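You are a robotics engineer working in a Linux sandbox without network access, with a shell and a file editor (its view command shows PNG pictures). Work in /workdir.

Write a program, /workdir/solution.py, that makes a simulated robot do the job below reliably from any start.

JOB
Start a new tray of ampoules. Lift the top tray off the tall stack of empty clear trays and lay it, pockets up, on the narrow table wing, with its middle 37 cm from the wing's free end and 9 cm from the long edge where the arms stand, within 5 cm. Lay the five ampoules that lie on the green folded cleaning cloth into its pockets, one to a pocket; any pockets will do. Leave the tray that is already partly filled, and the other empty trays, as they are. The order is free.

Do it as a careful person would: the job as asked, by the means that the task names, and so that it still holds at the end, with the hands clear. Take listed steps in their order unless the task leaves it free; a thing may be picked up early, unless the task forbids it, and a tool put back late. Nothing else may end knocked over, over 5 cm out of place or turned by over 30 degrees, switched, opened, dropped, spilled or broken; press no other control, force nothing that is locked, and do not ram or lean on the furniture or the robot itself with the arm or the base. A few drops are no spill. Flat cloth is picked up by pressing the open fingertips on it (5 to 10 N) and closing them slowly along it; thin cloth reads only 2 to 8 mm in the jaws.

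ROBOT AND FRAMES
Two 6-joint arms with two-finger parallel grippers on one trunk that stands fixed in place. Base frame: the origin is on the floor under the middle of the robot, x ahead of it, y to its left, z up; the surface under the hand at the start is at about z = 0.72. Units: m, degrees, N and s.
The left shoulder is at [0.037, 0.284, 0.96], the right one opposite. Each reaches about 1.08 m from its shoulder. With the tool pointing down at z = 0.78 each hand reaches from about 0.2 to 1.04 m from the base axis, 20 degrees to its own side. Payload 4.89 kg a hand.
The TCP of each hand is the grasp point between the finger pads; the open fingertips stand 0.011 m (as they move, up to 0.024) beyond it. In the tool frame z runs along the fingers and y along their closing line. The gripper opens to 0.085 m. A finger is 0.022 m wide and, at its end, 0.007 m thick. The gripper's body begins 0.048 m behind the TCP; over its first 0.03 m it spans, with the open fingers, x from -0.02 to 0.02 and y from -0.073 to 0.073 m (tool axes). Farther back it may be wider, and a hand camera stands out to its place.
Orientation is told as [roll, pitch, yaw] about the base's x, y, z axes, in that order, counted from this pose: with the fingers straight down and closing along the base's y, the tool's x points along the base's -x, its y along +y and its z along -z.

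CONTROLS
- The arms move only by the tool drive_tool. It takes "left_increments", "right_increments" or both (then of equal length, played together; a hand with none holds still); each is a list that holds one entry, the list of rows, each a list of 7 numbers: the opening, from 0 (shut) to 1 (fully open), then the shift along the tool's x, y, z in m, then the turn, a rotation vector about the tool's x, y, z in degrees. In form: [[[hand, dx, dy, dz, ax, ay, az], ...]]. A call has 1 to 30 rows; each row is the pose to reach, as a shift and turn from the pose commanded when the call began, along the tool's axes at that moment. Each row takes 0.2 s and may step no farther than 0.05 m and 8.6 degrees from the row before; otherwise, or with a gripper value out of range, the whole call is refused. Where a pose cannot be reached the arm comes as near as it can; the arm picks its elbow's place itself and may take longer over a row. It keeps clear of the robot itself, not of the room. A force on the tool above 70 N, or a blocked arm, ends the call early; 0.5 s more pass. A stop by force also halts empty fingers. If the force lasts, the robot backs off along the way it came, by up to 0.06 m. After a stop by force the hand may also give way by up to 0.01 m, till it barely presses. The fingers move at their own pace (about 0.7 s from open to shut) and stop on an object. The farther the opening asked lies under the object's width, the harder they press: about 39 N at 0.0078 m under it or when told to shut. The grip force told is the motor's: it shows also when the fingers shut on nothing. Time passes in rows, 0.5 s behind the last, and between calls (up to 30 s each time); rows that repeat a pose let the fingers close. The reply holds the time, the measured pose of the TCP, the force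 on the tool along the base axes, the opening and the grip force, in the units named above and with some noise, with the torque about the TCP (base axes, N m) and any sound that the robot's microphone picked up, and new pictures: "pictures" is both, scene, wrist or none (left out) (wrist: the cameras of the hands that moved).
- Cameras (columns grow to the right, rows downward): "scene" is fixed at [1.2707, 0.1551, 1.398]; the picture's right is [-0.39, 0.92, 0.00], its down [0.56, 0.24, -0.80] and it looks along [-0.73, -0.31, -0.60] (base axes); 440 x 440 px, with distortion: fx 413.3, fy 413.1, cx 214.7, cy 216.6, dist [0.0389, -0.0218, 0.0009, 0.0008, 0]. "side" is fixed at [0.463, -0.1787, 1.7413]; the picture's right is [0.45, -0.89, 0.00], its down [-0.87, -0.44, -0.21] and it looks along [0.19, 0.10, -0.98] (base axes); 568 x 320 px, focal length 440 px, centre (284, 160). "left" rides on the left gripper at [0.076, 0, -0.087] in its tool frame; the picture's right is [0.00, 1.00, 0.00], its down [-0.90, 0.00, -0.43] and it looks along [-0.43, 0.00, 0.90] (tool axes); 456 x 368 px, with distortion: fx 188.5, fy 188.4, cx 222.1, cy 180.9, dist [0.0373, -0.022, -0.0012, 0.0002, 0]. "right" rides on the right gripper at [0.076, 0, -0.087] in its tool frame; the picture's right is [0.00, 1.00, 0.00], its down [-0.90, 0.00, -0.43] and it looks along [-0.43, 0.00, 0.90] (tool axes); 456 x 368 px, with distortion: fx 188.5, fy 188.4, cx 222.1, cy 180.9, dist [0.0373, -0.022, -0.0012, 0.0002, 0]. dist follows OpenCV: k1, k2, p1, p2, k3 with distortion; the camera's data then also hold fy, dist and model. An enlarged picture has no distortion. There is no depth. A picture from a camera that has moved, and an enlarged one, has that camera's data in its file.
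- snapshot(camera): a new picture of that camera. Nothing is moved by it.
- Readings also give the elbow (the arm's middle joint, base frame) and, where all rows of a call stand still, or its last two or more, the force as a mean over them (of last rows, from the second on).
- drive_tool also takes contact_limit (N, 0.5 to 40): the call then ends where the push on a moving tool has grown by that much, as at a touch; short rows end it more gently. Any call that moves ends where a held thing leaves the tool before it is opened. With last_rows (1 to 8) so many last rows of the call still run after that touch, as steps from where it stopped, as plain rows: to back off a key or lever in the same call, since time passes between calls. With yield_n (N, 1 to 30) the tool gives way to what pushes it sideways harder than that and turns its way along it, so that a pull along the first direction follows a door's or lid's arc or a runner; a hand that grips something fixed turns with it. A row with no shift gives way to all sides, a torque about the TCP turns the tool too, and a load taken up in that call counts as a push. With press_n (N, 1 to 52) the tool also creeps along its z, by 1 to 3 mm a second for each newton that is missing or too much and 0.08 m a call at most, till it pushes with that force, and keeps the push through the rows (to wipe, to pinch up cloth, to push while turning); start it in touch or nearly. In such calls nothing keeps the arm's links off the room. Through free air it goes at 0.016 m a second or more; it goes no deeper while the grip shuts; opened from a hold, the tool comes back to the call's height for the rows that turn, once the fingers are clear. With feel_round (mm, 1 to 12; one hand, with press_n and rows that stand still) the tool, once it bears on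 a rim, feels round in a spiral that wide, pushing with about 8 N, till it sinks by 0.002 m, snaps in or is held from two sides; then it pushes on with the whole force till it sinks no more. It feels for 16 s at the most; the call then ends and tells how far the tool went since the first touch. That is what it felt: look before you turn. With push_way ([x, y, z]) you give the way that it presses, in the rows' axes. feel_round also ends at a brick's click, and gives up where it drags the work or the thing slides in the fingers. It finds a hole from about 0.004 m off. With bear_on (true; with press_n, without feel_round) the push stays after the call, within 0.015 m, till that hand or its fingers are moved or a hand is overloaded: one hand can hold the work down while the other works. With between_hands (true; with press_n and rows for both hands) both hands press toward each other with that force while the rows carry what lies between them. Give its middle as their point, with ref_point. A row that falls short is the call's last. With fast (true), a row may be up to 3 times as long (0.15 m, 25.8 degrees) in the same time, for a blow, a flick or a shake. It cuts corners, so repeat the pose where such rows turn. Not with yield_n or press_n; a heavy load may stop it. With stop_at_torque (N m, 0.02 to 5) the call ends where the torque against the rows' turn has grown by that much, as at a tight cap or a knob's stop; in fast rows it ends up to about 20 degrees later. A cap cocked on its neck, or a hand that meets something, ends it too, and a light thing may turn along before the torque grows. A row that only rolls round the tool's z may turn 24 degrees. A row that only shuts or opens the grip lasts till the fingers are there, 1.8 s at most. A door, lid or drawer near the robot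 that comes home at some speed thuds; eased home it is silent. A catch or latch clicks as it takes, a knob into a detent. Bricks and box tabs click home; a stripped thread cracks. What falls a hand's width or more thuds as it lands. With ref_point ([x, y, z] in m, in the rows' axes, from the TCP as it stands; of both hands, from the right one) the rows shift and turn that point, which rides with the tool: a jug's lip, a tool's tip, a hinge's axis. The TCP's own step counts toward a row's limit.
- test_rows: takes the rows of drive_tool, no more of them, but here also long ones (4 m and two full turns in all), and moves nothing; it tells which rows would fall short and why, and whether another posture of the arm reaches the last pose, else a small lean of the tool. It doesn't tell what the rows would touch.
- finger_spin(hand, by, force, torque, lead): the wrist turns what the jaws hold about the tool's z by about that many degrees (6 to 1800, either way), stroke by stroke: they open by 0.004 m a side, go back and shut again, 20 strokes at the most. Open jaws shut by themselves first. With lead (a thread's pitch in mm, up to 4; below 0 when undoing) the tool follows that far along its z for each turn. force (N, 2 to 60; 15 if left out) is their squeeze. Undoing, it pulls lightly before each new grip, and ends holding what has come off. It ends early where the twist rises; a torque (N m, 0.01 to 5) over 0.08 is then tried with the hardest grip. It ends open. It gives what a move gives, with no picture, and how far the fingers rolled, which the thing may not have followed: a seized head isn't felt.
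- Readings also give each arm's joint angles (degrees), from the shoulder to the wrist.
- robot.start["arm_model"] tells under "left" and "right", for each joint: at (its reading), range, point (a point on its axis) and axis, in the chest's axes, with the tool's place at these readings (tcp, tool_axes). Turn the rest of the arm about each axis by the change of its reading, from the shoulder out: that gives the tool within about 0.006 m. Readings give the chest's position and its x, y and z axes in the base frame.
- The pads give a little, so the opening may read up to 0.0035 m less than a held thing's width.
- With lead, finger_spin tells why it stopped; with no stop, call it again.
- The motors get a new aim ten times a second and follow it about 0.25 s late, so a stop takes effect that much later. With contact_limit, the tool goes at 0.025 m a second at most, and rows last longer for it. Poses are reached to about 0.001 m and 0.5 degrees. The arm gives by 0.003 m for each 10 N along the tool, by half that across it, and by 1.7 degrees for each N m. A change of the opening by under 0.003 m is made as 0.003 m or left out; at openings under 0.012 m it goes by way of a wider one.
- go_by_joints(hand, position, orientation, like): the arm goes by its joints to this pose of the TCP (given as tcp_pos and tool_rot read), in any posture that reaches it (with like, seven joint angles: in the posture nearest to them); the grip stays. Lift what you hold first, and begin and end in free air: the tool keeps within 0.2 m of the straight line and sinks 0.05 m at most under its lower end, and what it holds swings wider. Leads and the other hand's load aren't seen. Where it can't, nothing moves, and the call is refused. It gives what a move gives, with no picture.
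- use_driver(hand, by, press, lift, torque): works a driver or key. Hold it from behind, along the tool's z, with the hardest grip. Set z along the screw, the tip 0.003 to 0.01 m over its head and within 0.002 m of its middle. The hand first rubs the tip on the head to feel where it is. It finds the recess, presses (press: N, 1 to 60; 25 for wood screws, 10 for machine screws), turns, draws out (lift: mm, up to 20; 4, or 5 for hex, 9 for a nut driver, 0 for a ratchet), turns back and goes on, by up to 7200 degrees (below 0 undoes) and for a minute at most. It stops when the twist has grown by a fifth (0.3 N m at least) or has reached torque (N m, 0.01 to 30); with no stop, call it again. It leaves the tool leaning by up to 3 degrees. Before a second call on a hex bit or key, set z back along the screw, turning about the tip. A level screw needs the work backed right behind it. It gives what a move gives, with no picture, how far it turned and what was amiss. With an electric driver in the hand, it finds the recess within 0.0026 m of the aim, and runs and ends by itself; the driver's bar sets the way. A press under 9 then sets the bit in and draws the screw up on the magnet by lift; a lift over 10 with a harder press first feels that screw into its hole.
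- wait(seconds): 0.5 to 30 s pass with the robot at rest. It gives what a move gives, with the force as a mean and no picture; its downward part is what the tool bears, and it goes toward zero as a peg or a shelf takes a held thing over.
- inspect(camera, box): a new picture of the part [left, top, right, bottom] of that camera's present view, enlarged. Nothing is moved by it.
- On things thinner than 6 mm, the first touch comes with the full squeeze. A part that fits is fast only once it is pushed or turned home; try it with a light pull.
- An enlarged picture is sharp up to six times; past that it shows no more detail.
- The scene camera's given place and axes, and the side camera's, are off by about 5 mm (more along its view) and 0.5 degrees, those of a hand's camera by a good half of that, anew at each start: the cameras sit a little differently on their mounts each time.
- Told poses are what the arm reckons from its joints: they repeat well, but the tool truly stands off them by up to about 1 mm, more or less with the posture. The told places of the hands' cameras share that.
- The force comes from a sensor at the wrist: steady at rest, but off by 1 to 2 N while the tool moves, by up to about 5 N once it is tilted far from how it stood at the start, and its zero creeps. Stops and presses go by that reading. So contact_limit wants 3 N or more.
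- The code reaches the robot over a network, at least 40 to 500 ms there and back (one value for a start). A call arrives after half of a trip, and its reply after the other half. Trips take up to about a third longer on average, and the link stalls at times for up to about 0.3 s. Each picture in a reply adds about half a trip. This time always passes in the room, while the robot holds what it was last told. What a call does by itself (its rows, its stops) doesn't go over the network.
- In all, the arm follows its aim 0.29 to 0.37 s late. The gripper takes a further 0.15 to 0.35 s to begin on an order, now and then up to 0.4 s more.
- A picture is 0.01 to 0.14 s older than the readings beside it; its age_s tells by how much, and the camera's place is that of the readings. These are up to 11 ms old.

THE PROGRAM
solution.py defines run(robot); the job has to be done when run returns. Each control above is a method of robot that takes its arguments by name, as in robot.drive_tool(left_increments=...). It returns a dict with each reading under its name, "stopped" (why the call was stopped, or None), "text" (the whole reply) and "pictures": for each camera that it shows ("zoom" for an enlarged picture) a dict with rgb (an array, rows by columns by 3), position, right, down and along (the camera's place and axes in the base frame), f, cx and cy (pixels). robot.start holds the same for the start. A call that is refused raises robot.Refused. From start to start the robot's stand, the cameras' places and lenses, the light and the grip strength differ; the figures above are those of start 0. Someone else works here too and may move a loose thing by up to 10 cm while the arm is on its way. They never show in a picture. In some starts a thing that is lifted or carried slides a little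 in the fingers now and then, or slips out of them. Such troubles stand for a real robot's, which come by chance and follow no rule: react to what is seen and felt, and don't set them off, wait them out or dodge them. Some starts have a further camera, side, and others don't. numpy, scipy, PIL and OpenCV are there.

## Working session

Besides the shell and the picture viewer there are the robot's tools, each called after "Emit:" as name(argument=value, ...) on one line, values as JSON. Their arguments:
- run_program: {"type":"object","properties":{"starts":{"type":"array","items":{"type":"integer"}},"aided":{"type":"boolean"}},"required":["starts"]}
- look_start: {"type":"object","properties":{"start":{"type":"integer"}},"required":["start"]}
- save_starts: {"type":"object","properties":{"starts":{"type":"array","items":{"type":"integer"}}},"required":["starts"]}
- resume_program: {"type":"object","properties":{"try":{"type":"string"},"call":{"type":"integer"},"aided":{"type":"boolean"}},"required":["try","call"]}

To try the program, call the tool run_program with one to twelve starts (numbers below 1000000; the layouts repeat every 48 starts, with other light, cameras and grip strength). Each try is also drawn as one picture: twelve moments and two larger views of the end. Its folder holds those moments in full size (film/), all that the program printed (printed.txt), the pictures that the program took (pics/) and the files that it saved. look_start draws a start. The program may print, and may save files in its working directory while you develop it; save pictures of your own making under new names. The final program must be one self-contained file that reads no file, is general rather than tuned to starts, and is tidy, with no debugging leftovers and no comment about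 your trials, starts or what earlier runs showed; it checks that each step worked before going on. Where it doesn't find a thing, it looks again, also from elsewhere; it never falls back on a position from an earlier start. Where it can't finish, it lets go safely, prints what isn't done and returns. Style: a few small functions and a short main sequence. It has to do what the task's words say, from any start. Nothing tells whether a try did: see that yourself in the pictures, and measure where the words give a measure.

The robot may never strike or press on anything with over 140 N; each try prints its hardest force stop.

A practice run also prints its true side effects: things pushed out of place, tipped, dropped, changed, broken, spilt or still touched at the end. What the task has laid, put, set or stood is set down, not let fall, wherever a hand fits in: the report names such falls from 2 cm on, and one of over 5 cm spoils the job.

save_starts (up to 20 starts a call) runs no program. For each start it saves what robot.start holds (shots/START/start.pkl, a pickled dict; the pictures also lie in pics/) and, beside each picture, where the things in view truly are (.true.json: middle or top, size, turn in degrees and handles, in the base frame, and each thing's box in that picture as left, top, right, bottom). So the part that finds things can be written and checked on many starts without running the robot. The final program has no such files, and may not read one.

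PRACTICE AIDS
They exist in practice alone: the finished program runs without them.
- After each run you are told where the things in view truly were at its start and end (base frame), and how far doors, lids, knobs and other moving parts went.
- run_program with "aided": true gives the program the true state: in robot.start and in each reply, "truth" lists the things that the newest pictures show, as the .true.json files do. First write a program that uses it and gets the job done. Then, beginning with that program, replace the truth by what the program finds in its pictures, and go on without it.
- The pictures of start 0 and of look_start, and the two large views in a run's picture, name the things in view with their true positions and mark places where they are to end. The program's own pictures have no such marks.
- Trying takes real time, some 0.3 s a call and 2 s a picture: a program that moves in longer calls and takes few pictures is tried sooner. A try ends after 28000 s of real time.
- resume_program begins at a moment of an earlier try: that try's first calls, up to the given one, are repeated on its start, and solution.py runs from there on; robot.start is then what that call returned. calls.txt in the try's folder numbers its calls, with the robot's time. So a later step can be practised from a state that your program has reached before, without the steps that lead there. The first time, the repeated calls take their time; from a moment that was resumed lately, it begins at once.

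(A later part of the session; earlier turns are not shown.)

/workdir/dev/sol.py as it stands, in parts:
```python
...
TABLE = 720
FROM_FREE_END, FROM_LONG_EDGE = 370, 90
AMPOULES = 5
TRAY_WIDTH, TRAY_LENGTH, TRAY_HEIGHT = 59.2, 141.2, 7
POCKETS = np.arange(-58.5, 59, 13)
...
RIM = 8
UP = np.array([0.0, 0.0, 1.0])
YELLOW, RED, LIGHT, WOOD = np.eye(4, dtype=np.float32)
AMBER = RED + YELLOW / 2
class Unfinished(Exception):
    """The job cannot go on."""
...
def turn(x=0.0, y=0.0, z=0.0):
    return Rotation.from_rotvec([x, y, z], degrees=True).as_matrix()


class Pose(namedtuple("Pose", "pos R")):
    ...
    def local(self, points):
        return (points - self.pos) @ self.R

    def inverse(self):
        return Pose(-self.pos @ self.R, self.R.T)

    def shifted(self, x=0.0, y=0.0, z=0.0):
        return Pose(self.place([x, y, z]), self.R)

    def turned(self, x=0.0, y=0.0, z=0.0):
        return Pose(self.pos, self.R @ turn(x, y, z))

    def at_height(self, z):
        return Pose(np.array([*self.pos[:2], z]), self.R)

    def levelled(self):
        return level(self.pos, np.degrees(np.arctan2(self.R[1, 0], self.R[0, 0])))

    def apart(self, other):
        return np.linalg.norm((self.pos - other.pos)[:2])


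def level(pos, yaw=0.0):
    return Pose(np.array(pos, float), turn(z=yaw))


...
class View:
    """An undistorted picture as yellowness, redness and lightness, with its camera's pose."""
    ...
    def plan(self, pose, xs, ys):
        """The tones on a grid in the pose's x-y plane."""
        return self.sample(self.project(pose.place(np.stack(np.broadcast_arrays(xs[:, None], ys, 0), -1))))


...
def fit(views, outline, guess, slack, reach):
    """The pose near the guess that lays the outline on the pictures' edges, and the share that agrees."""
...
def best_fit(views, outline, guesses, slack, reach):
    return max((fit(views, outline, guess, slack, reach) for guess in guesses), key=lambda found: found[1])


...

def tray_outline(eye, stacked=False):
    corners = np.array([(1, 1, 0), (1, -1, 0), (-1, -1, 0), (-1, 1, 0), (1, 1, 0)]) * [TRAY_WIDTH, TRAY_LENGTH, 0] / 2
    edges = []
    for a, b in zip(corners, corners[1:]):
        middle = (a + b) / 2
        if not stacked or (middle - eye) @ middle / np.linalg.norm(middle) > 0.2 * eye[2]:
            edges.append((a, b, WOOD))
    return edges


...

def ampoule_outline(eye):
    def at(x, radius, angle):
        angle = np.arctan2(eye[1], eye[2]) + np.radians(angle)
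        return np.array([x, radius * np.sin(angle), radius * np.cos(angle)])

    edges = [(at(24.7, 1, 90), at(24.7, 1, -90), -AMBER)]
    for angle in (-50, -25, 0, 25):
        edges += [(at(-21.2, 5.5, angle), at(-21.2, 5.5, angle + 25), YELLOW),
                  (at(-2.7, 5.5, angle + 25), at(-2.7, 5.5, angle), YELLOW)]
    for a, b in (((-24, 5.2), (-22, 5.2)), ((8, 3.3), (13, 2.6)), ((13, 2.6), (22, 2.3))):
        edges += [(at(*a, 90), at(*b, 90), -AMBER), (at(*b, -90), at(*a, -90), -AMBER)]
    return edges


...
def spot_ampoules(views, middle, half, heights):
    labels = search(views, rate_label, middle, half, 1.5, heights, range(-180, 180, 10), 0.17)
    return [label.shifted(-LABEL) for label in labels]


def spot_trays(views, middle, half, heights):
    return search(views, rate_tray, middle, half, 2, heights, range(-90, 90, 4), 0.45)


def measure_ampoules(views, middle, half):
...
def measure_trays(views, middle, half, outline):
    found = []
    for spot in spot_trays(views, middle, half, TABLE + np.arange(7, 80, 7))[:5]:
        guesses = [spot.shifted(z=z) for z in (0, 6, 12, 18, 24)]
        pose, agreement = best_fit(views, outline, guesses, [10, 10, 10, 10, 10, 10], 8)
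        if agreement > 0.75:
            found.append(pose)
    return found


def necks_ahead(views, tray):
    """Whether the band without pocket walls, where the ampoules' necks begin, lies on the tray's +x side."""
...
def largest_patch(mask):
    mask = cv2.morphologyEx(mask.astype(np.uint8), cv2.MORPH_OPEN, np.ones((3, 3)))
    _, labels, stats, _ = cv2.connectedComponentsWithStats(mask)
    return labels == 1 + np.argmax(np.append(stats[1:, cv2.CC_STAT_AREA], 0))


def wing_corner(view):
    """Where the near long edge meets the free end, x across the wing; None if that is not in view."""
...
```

```bash
cd /workdir/dev && df -h /workdir | tail -1 && python - <<'E'
s=open('sol.py').read()
i=s.index('def tray_outline'); j=s.index('def ampoule_outline')
s=s[:i]+'''def tray_outline(eye):
    corners = np.array([(1, 1, 0), (1, -1, 0), (-1, -1, 0), (-1, 1, 0), (1, 1, 0)]) * [TRAY_WIDTH, TRAY_LENGTH, 0] / 2
    return [(a, b, YELLOW) for a, b in zip(corners, corners[1:])]


def stack_outline(eye):
    """Only those edges of a tray that hide the trays under it."""
    return [(a, b, WOOD) for a, b, _ in tray_outline(eye)
            if ((a + b) / 2 - eye) @ (a + b) / np.linalg.norm(a + b) > 0.2 * eye[2]]


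'''+s[j:]
s=s.replace("for z in (0, 6, 12, 18, 24)]","for z in (0, 6, 12)]")
s+='''

def patch_pose(view, wing, choose, height):
    """The middle of the largest patch on the wing that choose picks, with y along the patch's length."""
    xs, ys = np.arange(10.0, 400, 3), np.arange(-650.0, -10, 3)
    frame = wing.at_height(TABLE + height)
    cells = np.argwhere(largest_patch(choose(cv2.blur(view.plan(frame, xs, ys), (5, 5)))))
    if len(cells) < 200:
        return None
    middle, spread = cells.mean(0), np.cov(cells.T)
    yaw = -np.degrees(np.arctan2(2 * spread[0, 1], spread[1, 1] - spread[0, 0])) / 2
    return frame.shifted(xs[0] + 3 * middle[0], ys[0] + 3 * middle[1]).turned(z=yaw)


def bluest(plan):
    return plan @ YELLOW < (plan @ YELLOW).min() + 0.25


def green(plan):
    return plan @ RED < -0.35


# ---------------------------------------------------------------- the hands

class Hand:
    """One arm. Its pose has z pointing up the fingers, y along their closing line and the camera at -x."""

    def __init__(self, robot, side):
        self.robot, self.side, self.opening, self.other = robot, side, 85, None
        self.home = level([450, 450 if side == "left" else -450, 1080])
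        self.read(robot.start)
        self.aim = self.pose
        self.mount = self.told_mount = self.pose.inverse() @ told_camera(robot.start["pictures"][side])

    def read(self, reply):
        R = Rotation.from_euler("xyz", reply[self.side + "_tool_rot"], degrees=True).as_matrix()
        self.pose = Pose(1000 * np.array(reply[self.side + "_tcp_pos"]), R)
        self.width = 1000 * reply[self.side + "_width"]

    def move(self, *poses, opening=None, step=40, rest=1, **options):
        """Go through the poses in straight lines; returns why the arm was stopped, or None."""
        self.opening = self.opening if opening is None else opening
        path = [self.aim]
        for pose in poses:
            path += steps_between(path[-1], pose, step)
        path = path[1:] + [path[-1]] * rest
        for first in range(0, len(path), 30):
            part = path[first:first + 30]
            rows = [[self.opening / 85, *as_row(self.aim.inverse() @ pose)] for pose in part]
            reply = self.robot.drive_tool(**{self.side + "_increments": [rows]}, **options)
            self.read(reply)
            error = part[-1].inverse() @ self.pose
            arrived = np.linalg.norm(error.pos) < 2 and Rotation.from_matrix(error.R).magnitude() < 0.02
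            self.aim = part[-1] if arrived and not reply["stopped"] else self.pose
            if reply["stopped"]:
                return reply["stopped"]
        return None

    def travel(self, pose, opening=None):
        """Go there with an empty hand, passing above all that is on the wing."""
        if pose is not self.home:
            self.other.park()
        self.move(*(p.at_height(max(p.pos[2], CLEAR)) for p in (self.aim, pose)), pose, opening=opening)

    def park(self):
        if self.aim.apart(self.home) > 20:
            self.travel(self.home)

    def lower(self, pose):
        """Creep to the pose, and ease off where something is touched on the way."""
        touched = self.move(pose, step=2, rest=0, contact_limit=3.5)
        if touched:
            self.move(self.aim.shifted(z=0.8))
        return touched

    def holds(self):
        return self.width > self.opening + 2.5

    def carry(self, *poses):
        """Whether what the fingers hold is still there after a gentle move through the poses."""
        for pose in poses:
            if self.move(pose, step=12):
                self.read(self.robot.wait(seconds=1))
                if self.holds():
                    self.move(pose, step=12)
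            if not self.holds():
                return False
        return True

    def picture(self, target, half_x, half_y):
        """An enlarged view of a rectangle round the target, from where the hand is."""
        whole = self.robot.start["pictures"][self.side]
        corners = (self.pose @ self.mount).local(target.place([(i * half_x, j * half_y, 0) for i in (-1, 1) for j in (-1, 1)]))
        pixels = [whole["cx"], whole["cy"]] + whole["f"] * corners[:, :2] / np.maximum(corners[:, 2:], 1)
        size = np.array(whole["rgb"].shape[1::-1])
        box = [*np.clip(pixels.min(0), 0, size - 40), *np.clip(pixels.max(0), 40, size)]
        picture = self.robot.inspect(camera=self.side, box=[int(v) for v in box])["pictures"]["zoom"]
        return View(picture, told_camera(picture) @ self.told_mount.inverse() @ self.mount)

    def look(self, target, eye, half_x, half_y, yaw=0):
        """The same, from an eye point in the target's frame and with the fingers out of the way."""
        hand = target.turned(z=yaw)
        self.travel(Pose(target.place(eye) - hand.R @ self.mount.pos, hand.R), opening=85)
        return self.picture(target, half_x, half_y)

    def calibrate(self, bare):
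        """Find how the camera really sits, from its own open fingertips seen against bare wood."""
        for y in (0, 60, -60):
            self.travel(bare.shifted(-50, y, 90), opening=85)
            view = self.picture(self.pose.shifted(z=-5), 28, 64)
            fingers, agreement = fit([view], finger_outline, self.pose, [4, 4, 4, 0.4, 0.4, 0.4], 14)
            if agreement > 0.85:
                self.mount = fingers.inverse() @ view.camera
                return
        raise Unfinished(f"the {self.side} camera does not show its fingers clearly")

    def let_go(self):
        """Set down whatever is held and move clear."""
        if self.holds():
            self.lower(self.aim.at_height(TABLE + 20))
            self.move(opening=min(85, self.width + 10), rest=2)
        self.park()


def told_camera(picture):
    return Pose(1000 * np.array(picture["position"]), np.array([picture[k] for k in ("right", "down", "along")]).T)


def steps_between(a, b, step):
    """Poses from a to b; turning by way of roll, pitch and yaw never winds the wrist past its rear."""
    start, end = (Rotation.from_matrix(p.R).as_euler("xyz", degrees=True) for p in (a, b))
    n = int(np.ceil(max(np.linalg.norm(b.pos - a.pos) / step, np.abs(end - start).sum() / min(8, step / 3)) - 0.01))
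    return [Pose(a.pos + t * (b.pos - a.pos), Rotation.from_euler("xyz", start + t * (end - start), degrees=True).as_matrix())
            for t in np.linspace(0, 1, n + 1)[1:]]


def as_row(change):
    to_tool = np.array([-1, 1, -1])
    return [*(to_tool * change.pos / 1000).tolist(), *(to_tool * Rotation.from_matrix(change.R).as_rotvec(degrees=True)).tolist()]


# ---------------------------------------------------------------- finding things

def find_wing(hand):
    for x, y in ((620, 150), (520, 250), (700, 50), (480, 100)):
        corner = wing_corner(hand.look(level([x, y, TABLE]), (-76, 0, 490), 900, 900))
        if corner is not None:
            return corner
    raise Unfinished("the wing's free end was not found")


def overviews(hand, wing):
    """Views of the whole wing, each from another place."""
    for x, y in ((-50, -20), (-90, 60), (-70, -100)):
        yield hand.look(wing.shifted(200, -320), (x, y, 420), 210, 330)


def within(tray, point, margin):
    return np.all(np.abs(tray.local(point)[:2]) < np.array([TRAY_WIDTH, TRAY_LENGTH]) / 2 + margin)


def is_one_of(tray, others):
    return any(tray.apart(other) < 15 and tray.pos[2] < other.pos[2] + 3.5 for other in others)


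def look_at_tray(hand, spot, others):
    """The tray at or near the spot that is none of the others, and the views of it."""
    spot = spot.levelled()
    spot = spot.turned(z=180) if spot.R[0, 0] < 0 else spot
    views = [hand.look(spot, (x, 26, 172), 80, 110, yaw=-90) for x in (-55, 30)]
    trays = [tray for tray in measure_trays(views, spot.pos, 160, stack_outline) if not is_one_of(tray, others)]
    return min(trays, key=spot.apart, default=None), views


def find_stack(hand, wing):
    """The top tray of the tall stack, and the trays that lie on the wing by themselves."""
    for view in overviews(hand, wing):
        spot = patch_pose(view, wing, bluest, 40)
        top = None if spot is None else look_at_tray(hand, spot.shifted(z=15), [])[0]
        if top is not None and top.pos[2] > TABLE + 25:
            flat = spot_trays([view], wing.place([200, -320, 0]), 350, [TABLE + 9])
            return top, [tray.shifted(z=10) for tray in flat if tray.apart(top) > 40]
    raise Unfinished("the tall stack was not found")


def find_tray(hand, wing, spot, others):
    """The new tray, sought at the spot first and then all over the wing."""
    tray, views = look_at_tray(hand, spot, others)
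    wide = overviews(hand, wing)
    while tray is None:
        view = next(wide, None)
        if view is None:
            raise Unfinished("the new tray was not found again")
        for place in sorted(spot_trays([view], wing.place([200, -320, 0]), 350, [TABLE + 9, TABLE + 25]), key=spot.apart):
            if tray is None and all(place.apart(other) > 20 for other in others):
                tray, views = look_at_tray(hand, place, others)
    return tray if necks_ahead(views, tray) else tray.turned(z=180)


def look_closely(hand, spot, half_x, half_y):
    return [hand.look(spot, eye, half_x, half_y) for eye in ((-10, 20, 150), (-70, -20, 150))]


def places_to_seek(hand, wing, cloth):
    """Where loose ampoules may be: on the cloth, or else anywhere on the wing."""
    yield cloth
    yield from (wing.shifted(x, y) for x in (110, 280) for y in (-130, -310, -490))


def find_ampoule(hand, wing, cloth, trays):
    """The nearest ampoule to the new tray (the first of the trays) that lies in no tray."""
    def loose(ampoule):
        x, y, _ = wing.local(ampoule.pos)
        return 0 < x < 400 and -620 < y < 0 and not any(within(tray, ampoule.pos, 0) for tray in trays)

    for place in places_to_seek(hand, wing, cloth):
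        place = level(place.pos).at_height(TABLE + 20)
        view = hand.look(place, (-45, 0, 250), 130, 140)
        for spot in sorted(filter(loose, spot_ampoules([view], place.pos, 190, [TABLE + 10, TABLE + 28])), key=trays[0].apart):
            spot = level(spot.pos).at_height(TABLE + 20)
            found = list(filter(loose, measure_ampoules(look_closely(hand, spot, 45, 45), spot.pos, 65)))
            if found:
                return min(found, key=spot.apart)
    raise Unfinished("no more loose ampoules were found")


def find_cloth(hand, wing):
    for view in overviews(hand, wing):
        cloth = patch_pose(view, wing, green, 20)
        if cloth is not None:
            return cloth
    raise Unfinished("the green cloth was not found")


# ---------------------------------------------------------------- moving things

def move_tray(hand, tray, goal):
    """Take the tray by its rim and lay it on the goal; returns where it is likely to be now."""
    side = -90 if tray.R[0, 0] > 0 else 90
    grip = Pose(np.array([0, 0, 15.0]), turn(z=side))
    hand.travel(tray @ grip.shifted(z=25), opening=72)
    hand.lower(tray @ grip)
    if hand.pose.local((tray @ grip).pos)[2] > -2:
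        hand.move(opening=54, rest=2)
    lifted = tray.shifted(z=12) @ grip
    over = goal.at_height(max(tray.pos[2] + 12, TABLE + 30)) @ grip
    lifted = lifted.at_height(over.pos[2])
    if hand.holds() and hand.carry(tray.shifted(z=12) @ grip, lifted, over, goal.shifted(z=TRAY_HEIGHT + 14) @ grip):
        hand.lower(goal.shifted(z=TRAY_HEIGHT - 3) @ grip)
    spot = hand.pose @ grip.inverse()
    hand.move(opening=70, rest=2)
    hand.move(hand.aim.shifted(z=25), step=12)
    return spot.at_height(TABLE + 20)


def lies_at(tray, goal, margin):
    return tray.apart(goal) < margin and tray.R[2, 2] > 0.997 and tray.R[:, 0] @ goal.R[:, 0] > 0.7 and tray.pos[2] < TABLE + 11


def lay_tray(hand, wing, tray, goal, others):
    for _ in range(6):
        if lies_at(tray, goal, 20):
            return tray
        if tray.pos[2] > TABLE + 25:
            others.append(tray.shifted(z=-TRAY_HEIGHT))
        tray = find_tray(hand, wing, move_tray(hand, tray, goal), others)
    raise Unfinished("the new tray does not lie at its place")


def is_seated(tray, ampoule):
    x, y, z = tray.local(ampoule.pos)
    _, slant, rise = ampoule.R[:, 0] @ tray.R
    return abs(x) < 4 and np.abs(POCKETS - y).min() < 3 and z < 1.8 and abs(rise) < 0.075 and abs(slant) < 0.1


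def free_pocket(tray, ampoules):
    """The first pocket with room for the fingers on both sides, or else the roomiest."""
    taken = [tray.local(ampoule.pos)[1] for ampoule in ampoules]
    return max(POCKETS, key=lambda y: min([22, *np.abs(np.subtract(taken, y))]))


def pose_in_hand(hand, expected):
    """How the ampoule sits in the fingers; it may have slid since it was taken."""
    view = hand.picture(hand.pose @ expected, 40, 22)
    guesses = [hand.pose @ expected.shifted(x).turned(y=pitch) for x in (0, -5, 5) for pitch in (0, -15, 15)]
    ampoule, agreement = best_fit([view], ampoule_outline, guesses, [5, 0.5, 0.5, 0.1, 3, 1], 3)
    return hand.pose.inverse() @ ampoule if agreement > 0.5 else expected


def move_ampoule(hand, ampoule, tray, pocket):
    """Take the ampoule by its body and lay it in the pocket, or back where it was if the tray has gone."""
    grip = ampoule.shifted(-10).levelled().shifted(z=21)
    hand.travel(grip.shifted(z=22), opening=23)
    hand.lower(grip)
    if hand.pose.pos[2] < grip.pos[2] + 3:
        hand.move(opening=4, rest=2)
    taken, held = hand.aim, hand.pose.inverse() @ ampoule
    height = TABLE + 58
    seat = Pose(np.array([0.6, pocket, 4.2]), np.eye(3))
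    if hand.holds() and hand.carry(taken.at_height(height), (tray @ seat @ held.inverse()).at_height(height)):
        held = pose_in_hand(hand, held)
        tray, agreement = fit([hand.picture(tray, 45, 85)], tray_outline, tray, [10, 10, 1, 0.1, 0.1, 10], 8)
        release = tray.levelled() @ seat @ held.inverse() if agreement > 0.65 else taken
        if hand.carry(release.at_height(height), release.shifted(z=7)):
            hand.lower(release)
    hand.move(opening=16, rest=2)
    hand.move(hand.aim.shifted(z=15), step=12)


def look_into_tray(hand, tray):
    """The tray as it lies now and the ampoules on it; None for the tray if it is no longer there."""
    views = look_closely(hand, tray.levelled(), 50, 90)
    tray, agreement = fit(views, tray_outline, tray, [10, 10, 1, 0.1, 0.1, 10], 8)
    if agreement < 0.75:
        return None, []
    return tray, [ampoule for ampoule in measure_ampoules(views, tray.pos, 110) if within(tray, ampoule.pos, 3)]


def fill_tray(left, right, wing, tray, goal, others):
    cloth = find_cloth(left, wing)
    for _ in range(3 * AMPOULES):
        seen, ampoules = look_into_tray(left, tray)
        if seen is None or not lies_at(seen, goal, 30):
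            tray = lay_tray(right, wing, find_tray(right, wing, tray, others), goal, others)
            continue
        tray, askew = seen, [ampoule for ampoule in ampoules if not is_seated(seen, ampoule)]
        if len(ampoules) >= AMPOULES and not askew:
            return
        ampoule = askew[0] if askew else find_ampoule(left, wing, cloth, [tray, *others])
        move_ampoule(left, ampoule, tray, free_pocket(tray, [a for a in ampoules if a is not ampoule]))
    raise Unfinished("not all five ampoules lie in pockets")


def run(robot):
    left, right = Hand(robot, "left"), Hand(robot, "right")
    left.other, right.other = right, left
    try:
        wing = find_wing(left)
        goal = wing.shifted(FROM_LONG_EDGE, -FROM_FREE_END)
        left.calibrate(goal)
        right.calibrate(goal)
        top, others = find_stack(right, wing)
        tray = lay_tray(right, wing, top, goal, others)
        fill_tray(left, right, wing, tray, goal, others)
        print("Done: the new tray lies at its place with five ampoules in its pockets.")
    except (Unfinished, robot.Refused) as why:
        print("Not done:", why)
    left.let_go()
    right.let_go()
'''
s=s.replace("RIM = 8\n","RIM = 8\nCLEAR = TABLE + 85\n").replace("UP = np.array([0.0, 0.0, 1.0])\n","")
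open('sol.py','w').write(s)
E
cat > hook.py <<'E'


# ======== development logging ========
import pickle as _pk, functools as _ft, time as _tm
_LOG, _VIEWS, _ST = [], [], {}
def _f(v):
    if isinstance(v, Pose):
        return '<%.1f %.1f %.1f|%.1f %.1f %.1f>' % (*v.pos, *Rotation.from_matrix(v.R).as_euler('xyz', degrees=True))
    if isinstance(v, View): return 'V%d' % v.n
    if isinstance(v, Hand): return v.side
    if isinstance(v, (list, tuple)): return '[' + ', '.join(map(_f, v)) + ']'
    if isinstance(v, (float, np.floating)): return '%.2f' % v
    if isinstance(v, np.ndarray): return str(np.round(v, 1))
    if callable(v): return v.__name__
    return str(v)
def _say(s):
    _LOG.append('%6.1f #%d %s' % (_ST.get('t', 0), _ST.get('n', 0), s))
def _trace(name, args=False):
    fn = globals()[name]
    @_ft.wraps(fn)
    def w(*a, **k):
        if args: _say(name + ' ' + _f(a))
        r = fn(*a, **k); _say(name + ' -> ' + _f(r)); return r
    globals()[name] = w
for _n in ('find_wing', 'find_stack', 'look_at_tray', 'find_tray', 'find_cloth', 'find_ampoule', 'look_into_tray', 'measure_ampoules', 'measure_trays', 'best_fit', 'necks_ahead'): _trace(_n)
for _n in ('move_tray', 'move_ampoule', 'pose_in_hand'): _trace(_n, True)
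_vi = View.__init__
def _vinit(self, p, cam):
    _vi(self, p, cam); self.n = len(_VIEWS)
    _VIEWS.append((dict(rgb=cv2.imencode('.png', p['rgb'])[1], f=p['f'], cx=p['cx'], cy=p['cy']), tuple(cam), _ST.get('truth')))
    tr = _ST.get('truth') or []
    _say('V%d ' % self.n + ' '.join('%s(%d,%d,%d,%d)' % (t['name'][0], *np.round(np.array(t['centre']) * 1000), t['yaw']) for t in tr if 'centre' in t and 'begun' not in t['name'])[:0])
View.__init__ = _vinit
class _Spy:
    def __init__(s, r): s.r, s.start, s.Refused = r, r.start, r.Refused
    def __getattr__(s, name):
        def call(**k):
            out = getattr(s.r, name)(**k)
            _ST['n'] = _ST.get('n', 0) + 1; _ST['t'] = out.get('time_s', _ST.get('t', 0)); _ST['truth'] = out.get('truth')
            if name == 'drive_tool':
                side = 'left' if 'left_increments' in k else 'right'; rows = k[side + '_increments'][0]
                _say('  %s %d rows open %.0f -> %s %s w %.1f gf %s F %s %s %s' % (side[0], len(rows), rows[-1][0] * 85, np.round(np.array(out[side + '_tcp_pos']) * 1000, 1), out[side + '_tool_rot'], out[side + '_width'] * 1000,
                     out[side + '_gripper_force'], out[side + '_contact_force'], 'lim' if 'contact_limit' in k else '', ('STOP ' + str(out['stopped'])) if out['stopped'] else '') + ''.join(' SOUND ' + l for l in out['text'].split('\n') if 'sound' in l.lower() or 'short' in l.lower()))
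            return out
        return call
_run = run
def run(robot):
    try:
        _run(_Spy(robot))
    finally:
        open('log.txt', 'w').write('\n'.join(_LOG) + '\n'); _pk.dump(_VIEWS, open('views.pkl', 'wb'))
        print('t', _ST.get('t'), 'trays', sum('move_tray [' in l for l in _LOG), 'amps', sum('move_ampoule [' in l for l in _LOG))
E
cat > /workdir/mk.sh <<'E'
cat /workdir/dev/sol.py /workdir/dev/hook.py > /workdir/solution.py
E
sh /workdir/mk.sh; cd /workdir; python -c "import solution"; awk 'length>120' dev/sol.py | wc -l
```

```text
/dev/vda        252G  2.0G   80G   3% /
6
```

Emit:
run_program(starts=[0], aided=true)

```text
start 0: the program crashed; ended at 5 s after 3 calls; force stops 0; side effects: none; picture: runs/014_start0/film.png
truly, at the start (base frame, m): empty ampoule tray middle [0.806, -0.179, 0.771], turned -88.0 degrees; narrow table wing top [0.69, -0.13, 0.72], turned -90.0 degrees; ampoule middle [0.636, -0.005, 0.745], turned -90.0 degrees; empty ampoule tray top [0.806, -0.179, 0.768], turned -88.0 degrees; ampoule middle [0.636, 0.04, 0.745], turned -90.0 degrees; ampoule middle [0.636, 0.085, 0.745], turned -90.0 degrees; ampoule middle [0.636, 0.13, 0.745], turned -90.0 degrees; ampoule middle [0.696, 0.06, 0.745], turned -90.0 degrees; ampoule middle [0.673, -0.215, 0.726], turned -87.0 degrees; ampoule middle [0.673, -0.228, 0.726], turned -87.0 degrees; ampoule middle [0.672, -0.202, 0.726], turned -87.0 degrees; ampoule middle [0.674, -0.241, 0.726], turned -87.0 degrees; ampoule middle [0.671, -0.189, 0.726], turned -87.0 degrees; ampoule middle [0.675, -0.254, 0.726], turned -87.0 degrees; begun ampoule tray middle [0.674, -0.248, 0.723], turned -87.0 degrees; empty ampoule tray middle [0.804, -0.179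, 0.764], turned -88.0 degrees
truly, at the end (base frame, m): empty ampoule tray middle [0.806, -0.179, 0.771], turned -88.0 degrees; narrow table wing top [0.69, -0.13, 0.72], turned -90.0 degrees; ampoule middle [0.636, -0.005, 0.745], turned -90.0 degrees; empty ampoule tray top [0.806, -0.179, 0.768], turned -88.0 degrees; ampoule middle [0.636, 0.04, 0.745], turned -90.0 degrees; ampoule middle [0.636, 0.085, 0.745], turned -90.0 degrees; ampoule middle [0.636, 0.13, 0.745], turned -90.0 degrees; ampoule middle [0.696, 0.06, 0.745], turned -90.0 degrees; short carton flap middle [0.513, -0.659, 0.824], turned to 3.9 degrees (shut 0.0, open 170.0); long carton flap middle [0.646, -0.478, 0.798], turned to 204.1 degrees (shut 0.0, open 170.0); ampoule middle [0.604, -0.567, 0.779], turned 79.0 degrees; ampoule middle [0.558, -0.603, 0.773], turned 87.0 degrees; ampoule middle [0.618, -0.57, 0.772], turned 101.0 degrees; ampoule middle [0.622, -0.578, 0.778], turned 106.0 degrees; ampoule middle [0.641, -0.557, 0.779], turned -69.0 degrees; ampoule middle [0.582, -0.616, 0.769], turned -94.0 degrees
truly, parts that move: short carton flap turns from 0 (shut) to 170 (open) degrees: 3.9 at the start, 3.9 to 3.9 on the way, 3.9 at the end; long carton flap turns from 0 (shut) to 170 (open) degrees: 204.1 at the start, 204.1 to 204.1 on the way, 204.1 at the end; carton end flap turns from 0 (shut) to 92 (open) degrees: 0 at the start, 0 to 0 on the way, 0 at the end; carton side panel turns from 86 (shut) to 0 (open) degrees: 0.9 at the start, 0.9 to 0.9 on the way, 0.9 at the end
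t 4.5 trays 0 amps 0
Traceback (most recent call last):
  File "solution.py", line 680, in run
    _run(_Spy(robot))
    ~~~~^^^^^^^^^^^^^
  File "solution.py", line 620, in run
    wing = find_wing(left)
  File "solution.py", line 654, in w
    r = fn(*a, **k); _say(name + ' -> ' + _f(r)); return r
  File "solution.py", line 428, in find_wing
    corner = wing_corner(hand.look(level([x, y, TABLE]), (-76, 0, 490), 900, 900))
                         ~~~~~~~~~^^^^^^^^^^^^^^^^^^^^^^^^^^^^^^^^^^^^^^^^^^^^^^^
  File "solution.py", line 386, in look
    return self.picture(target, half_x, half_y)
           ~~~~~~~~~~~~^^^^^^^^^^^^^^^^^^^^^^^^
  File "solution.py", line 380, in picture
    return View(picture, told_camera(picture) @ self.told_mount.inverse() @ self.mount)
  File "solution.py", line 663, in _vinit
    _say('V%d ' % self.n + ' '.join('%s(%d,%d,%d,%d)' % (t['name'][0], *np.round(np.array(t['centre']) * 1000), t['yaw']) for t in tr if 'centre' in t and 'begun' not in t['name'])[:0])
                           ~~~~~~~~^^^^^^^^^^^^^^^^^^^^^^^^^^^^^^^^^^^^^^^^^^^^^^^^^^^^^^^^^^^^^^^^^^^^^^^^^^^^^^^^^^^^^^^^^^^^^^^^^^^^^^^^^^^^^^^^^^^^^^^^^^^^^^^^^^^^^^^^^^^^^^^^^
  File "solution.py", line 663, in <genexpr>
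    _say('V%d ' % self.n + ' '.join('%s(%d,%d,%d,%d)' % (t['name'][0], *np.round(np.array(t['centre']) * 1000), t['yaw']) for t in tr if 'centre' in t and 'begun' not in t['name'])[:0])
                                                                                                                ~^^^^^^^
KeyError: 'yaw'
```

```bash
cd /workdir/dev && python - <<'E'
s=open('hook.py').read()
i=s.index("    tr = _ST.get"); j=s.index("View.__init__ = _vinit")
s=s[:i]+"    _say('V%d' % self.n)\n"+s[j:]
open('hook.py','w').write(s)
E
sh /workdir/mk.sh
```

```text
(no output)
```

Emit:
run_program(starts=[0], aided=true)

```text
start 0: the program ran to its end; ended at 287 s after 163 calls; force stops 0; side effects: none; picture: runs/015_start0/film.png
truly, at the start (base frame, m): empty ampoule tray middle [0.806, -0.179, 0.771], turned -88.0 degrees; narrow table wing top [0.69, -0.13, 0.72], turned -90.0 degrees; ampoule middle [0.636, -0.005, 0.745], turned -90.0 degrees; empty ampoule tray top [0.806, -0.179, 0.768], turned -88.0 degrees; ampoule middle [0.636, 0.04, 0.745], turned -90.0 degrees; ampoule middle [0.636, 0.085, 0.745], turned -90.0 degrees; ampoule middle [0.636, 0.13, 0.745], turned -90.0 degrees; ampoule middle [0.696, 0.06, 0.745], turned -90.0 degrees; ampoule middle [0.673, -0.215, 0.726], turned -87.0 degrees; ampoule middle [0.673, -0.228, 0.726], turned -87.0 degrees; ampoule middle [0.672, -0.202, 0.726], turned -87.0 degrees; ampoule middle [0.674, -0.241, 0.726], turned -87.0 degrees; ampoule middle [0.671, -0.189, 0.726], turned -87.0 degrees; ampoule middle [0.675, -0.254, 0.726], turned -87.0 degrees; begun ampoule tray middle [0.674, -0.248, 0.723], turned -87.0 degrees; empty ampoule tray middle [0.804, -0.179, 0.764],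 turned -88.0 degrees
truly, at the end (base frame, m): empty ampoule tray middle [0.594, -0.174, 0.723], turned -90.0 degrees; narrow table wing top [0.69, -0.13, 0.72], turned -90.0 degrees; ampoule middle [0.595, -0.232, 0.726], turned -90.0 degrees; empty ampoule tray top [0.594, -0.174, 0.721], turned -90.0 degrees; ampoule middle [0.594, -0.206, 0.726], turned -90.0 degrees; ampoule middle [0.595, -0.154, 0.726], turned -89.0 degrees; ampoule middle [0.594, -0.128, 0.726], turned -90.0 degrees; ampoule middle [0.594, -0.18, 0.726], turned -90.0 degrees; short carton flap middle [0.513, -0.659, 0.824], turned to 3.9 degrees (shut 0.0, open 170.0); long carton flap middle [0.646, -0.478, 0.798], turned to 204.1 degrees (shut 0.0, open 170.0); ampoule middle [0.604, -0.567, 0.779], turned 79.0 degrees; ampoule middle [0.558, -0.603, 0.773], turned 87.0 degrees; ampoule middle [0.618, -0.57, 0.772], turned 101.0 degrees; ampoule middle [0.622, -0.578, 0.778], turned 106.0 degrees; ampoule middle [0.641, -0.557, 0.779], turned -69.0 degrees; ampoule middle [0.582, -0.616, 0.769], turned -94.0 degrees
truly, parts that move: short carton flap turns from 0 (shut) to 170 (open) degrees: 3.9 at the start, 3.9 to 3.9 on the way, 3.9 at the end; long carton flap turns from 0 (shut) to 170 (open) degrees: 204.1 at the start, 204.1 to 204.1 on the way, 204.1 at the end; carton end flap turns from 0 (shut) to 92 (open) degrees: 0 at the start, 0 to 0 on the way, 0 at the end; carton side panel turns from 86 (shut) to 0 (open) degrees: 0.9 at the start, 0.9 to 0.9 on the way, 0.9 at the end; carton side panel turns from 86 (shut) to 0 (open) degrees: 0.9 at the start, 0.9 to 0.9 on the way, 0.9 at the end; carton front panel turns from 86 (shut) to 0 (open) degrees: 0.9 at the start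, 0.9 to 0.9 on the way, 0.9 at the end; carton side panel turns from 86 (shut) to 0 (open) degrees: 0.9 at the start, 0.9 to 0.9 on the way, 0.9 at the end
Done: the new tray lies at its place with five ampoules in its pockets.
t 286.8 trays 1 amps 6
```

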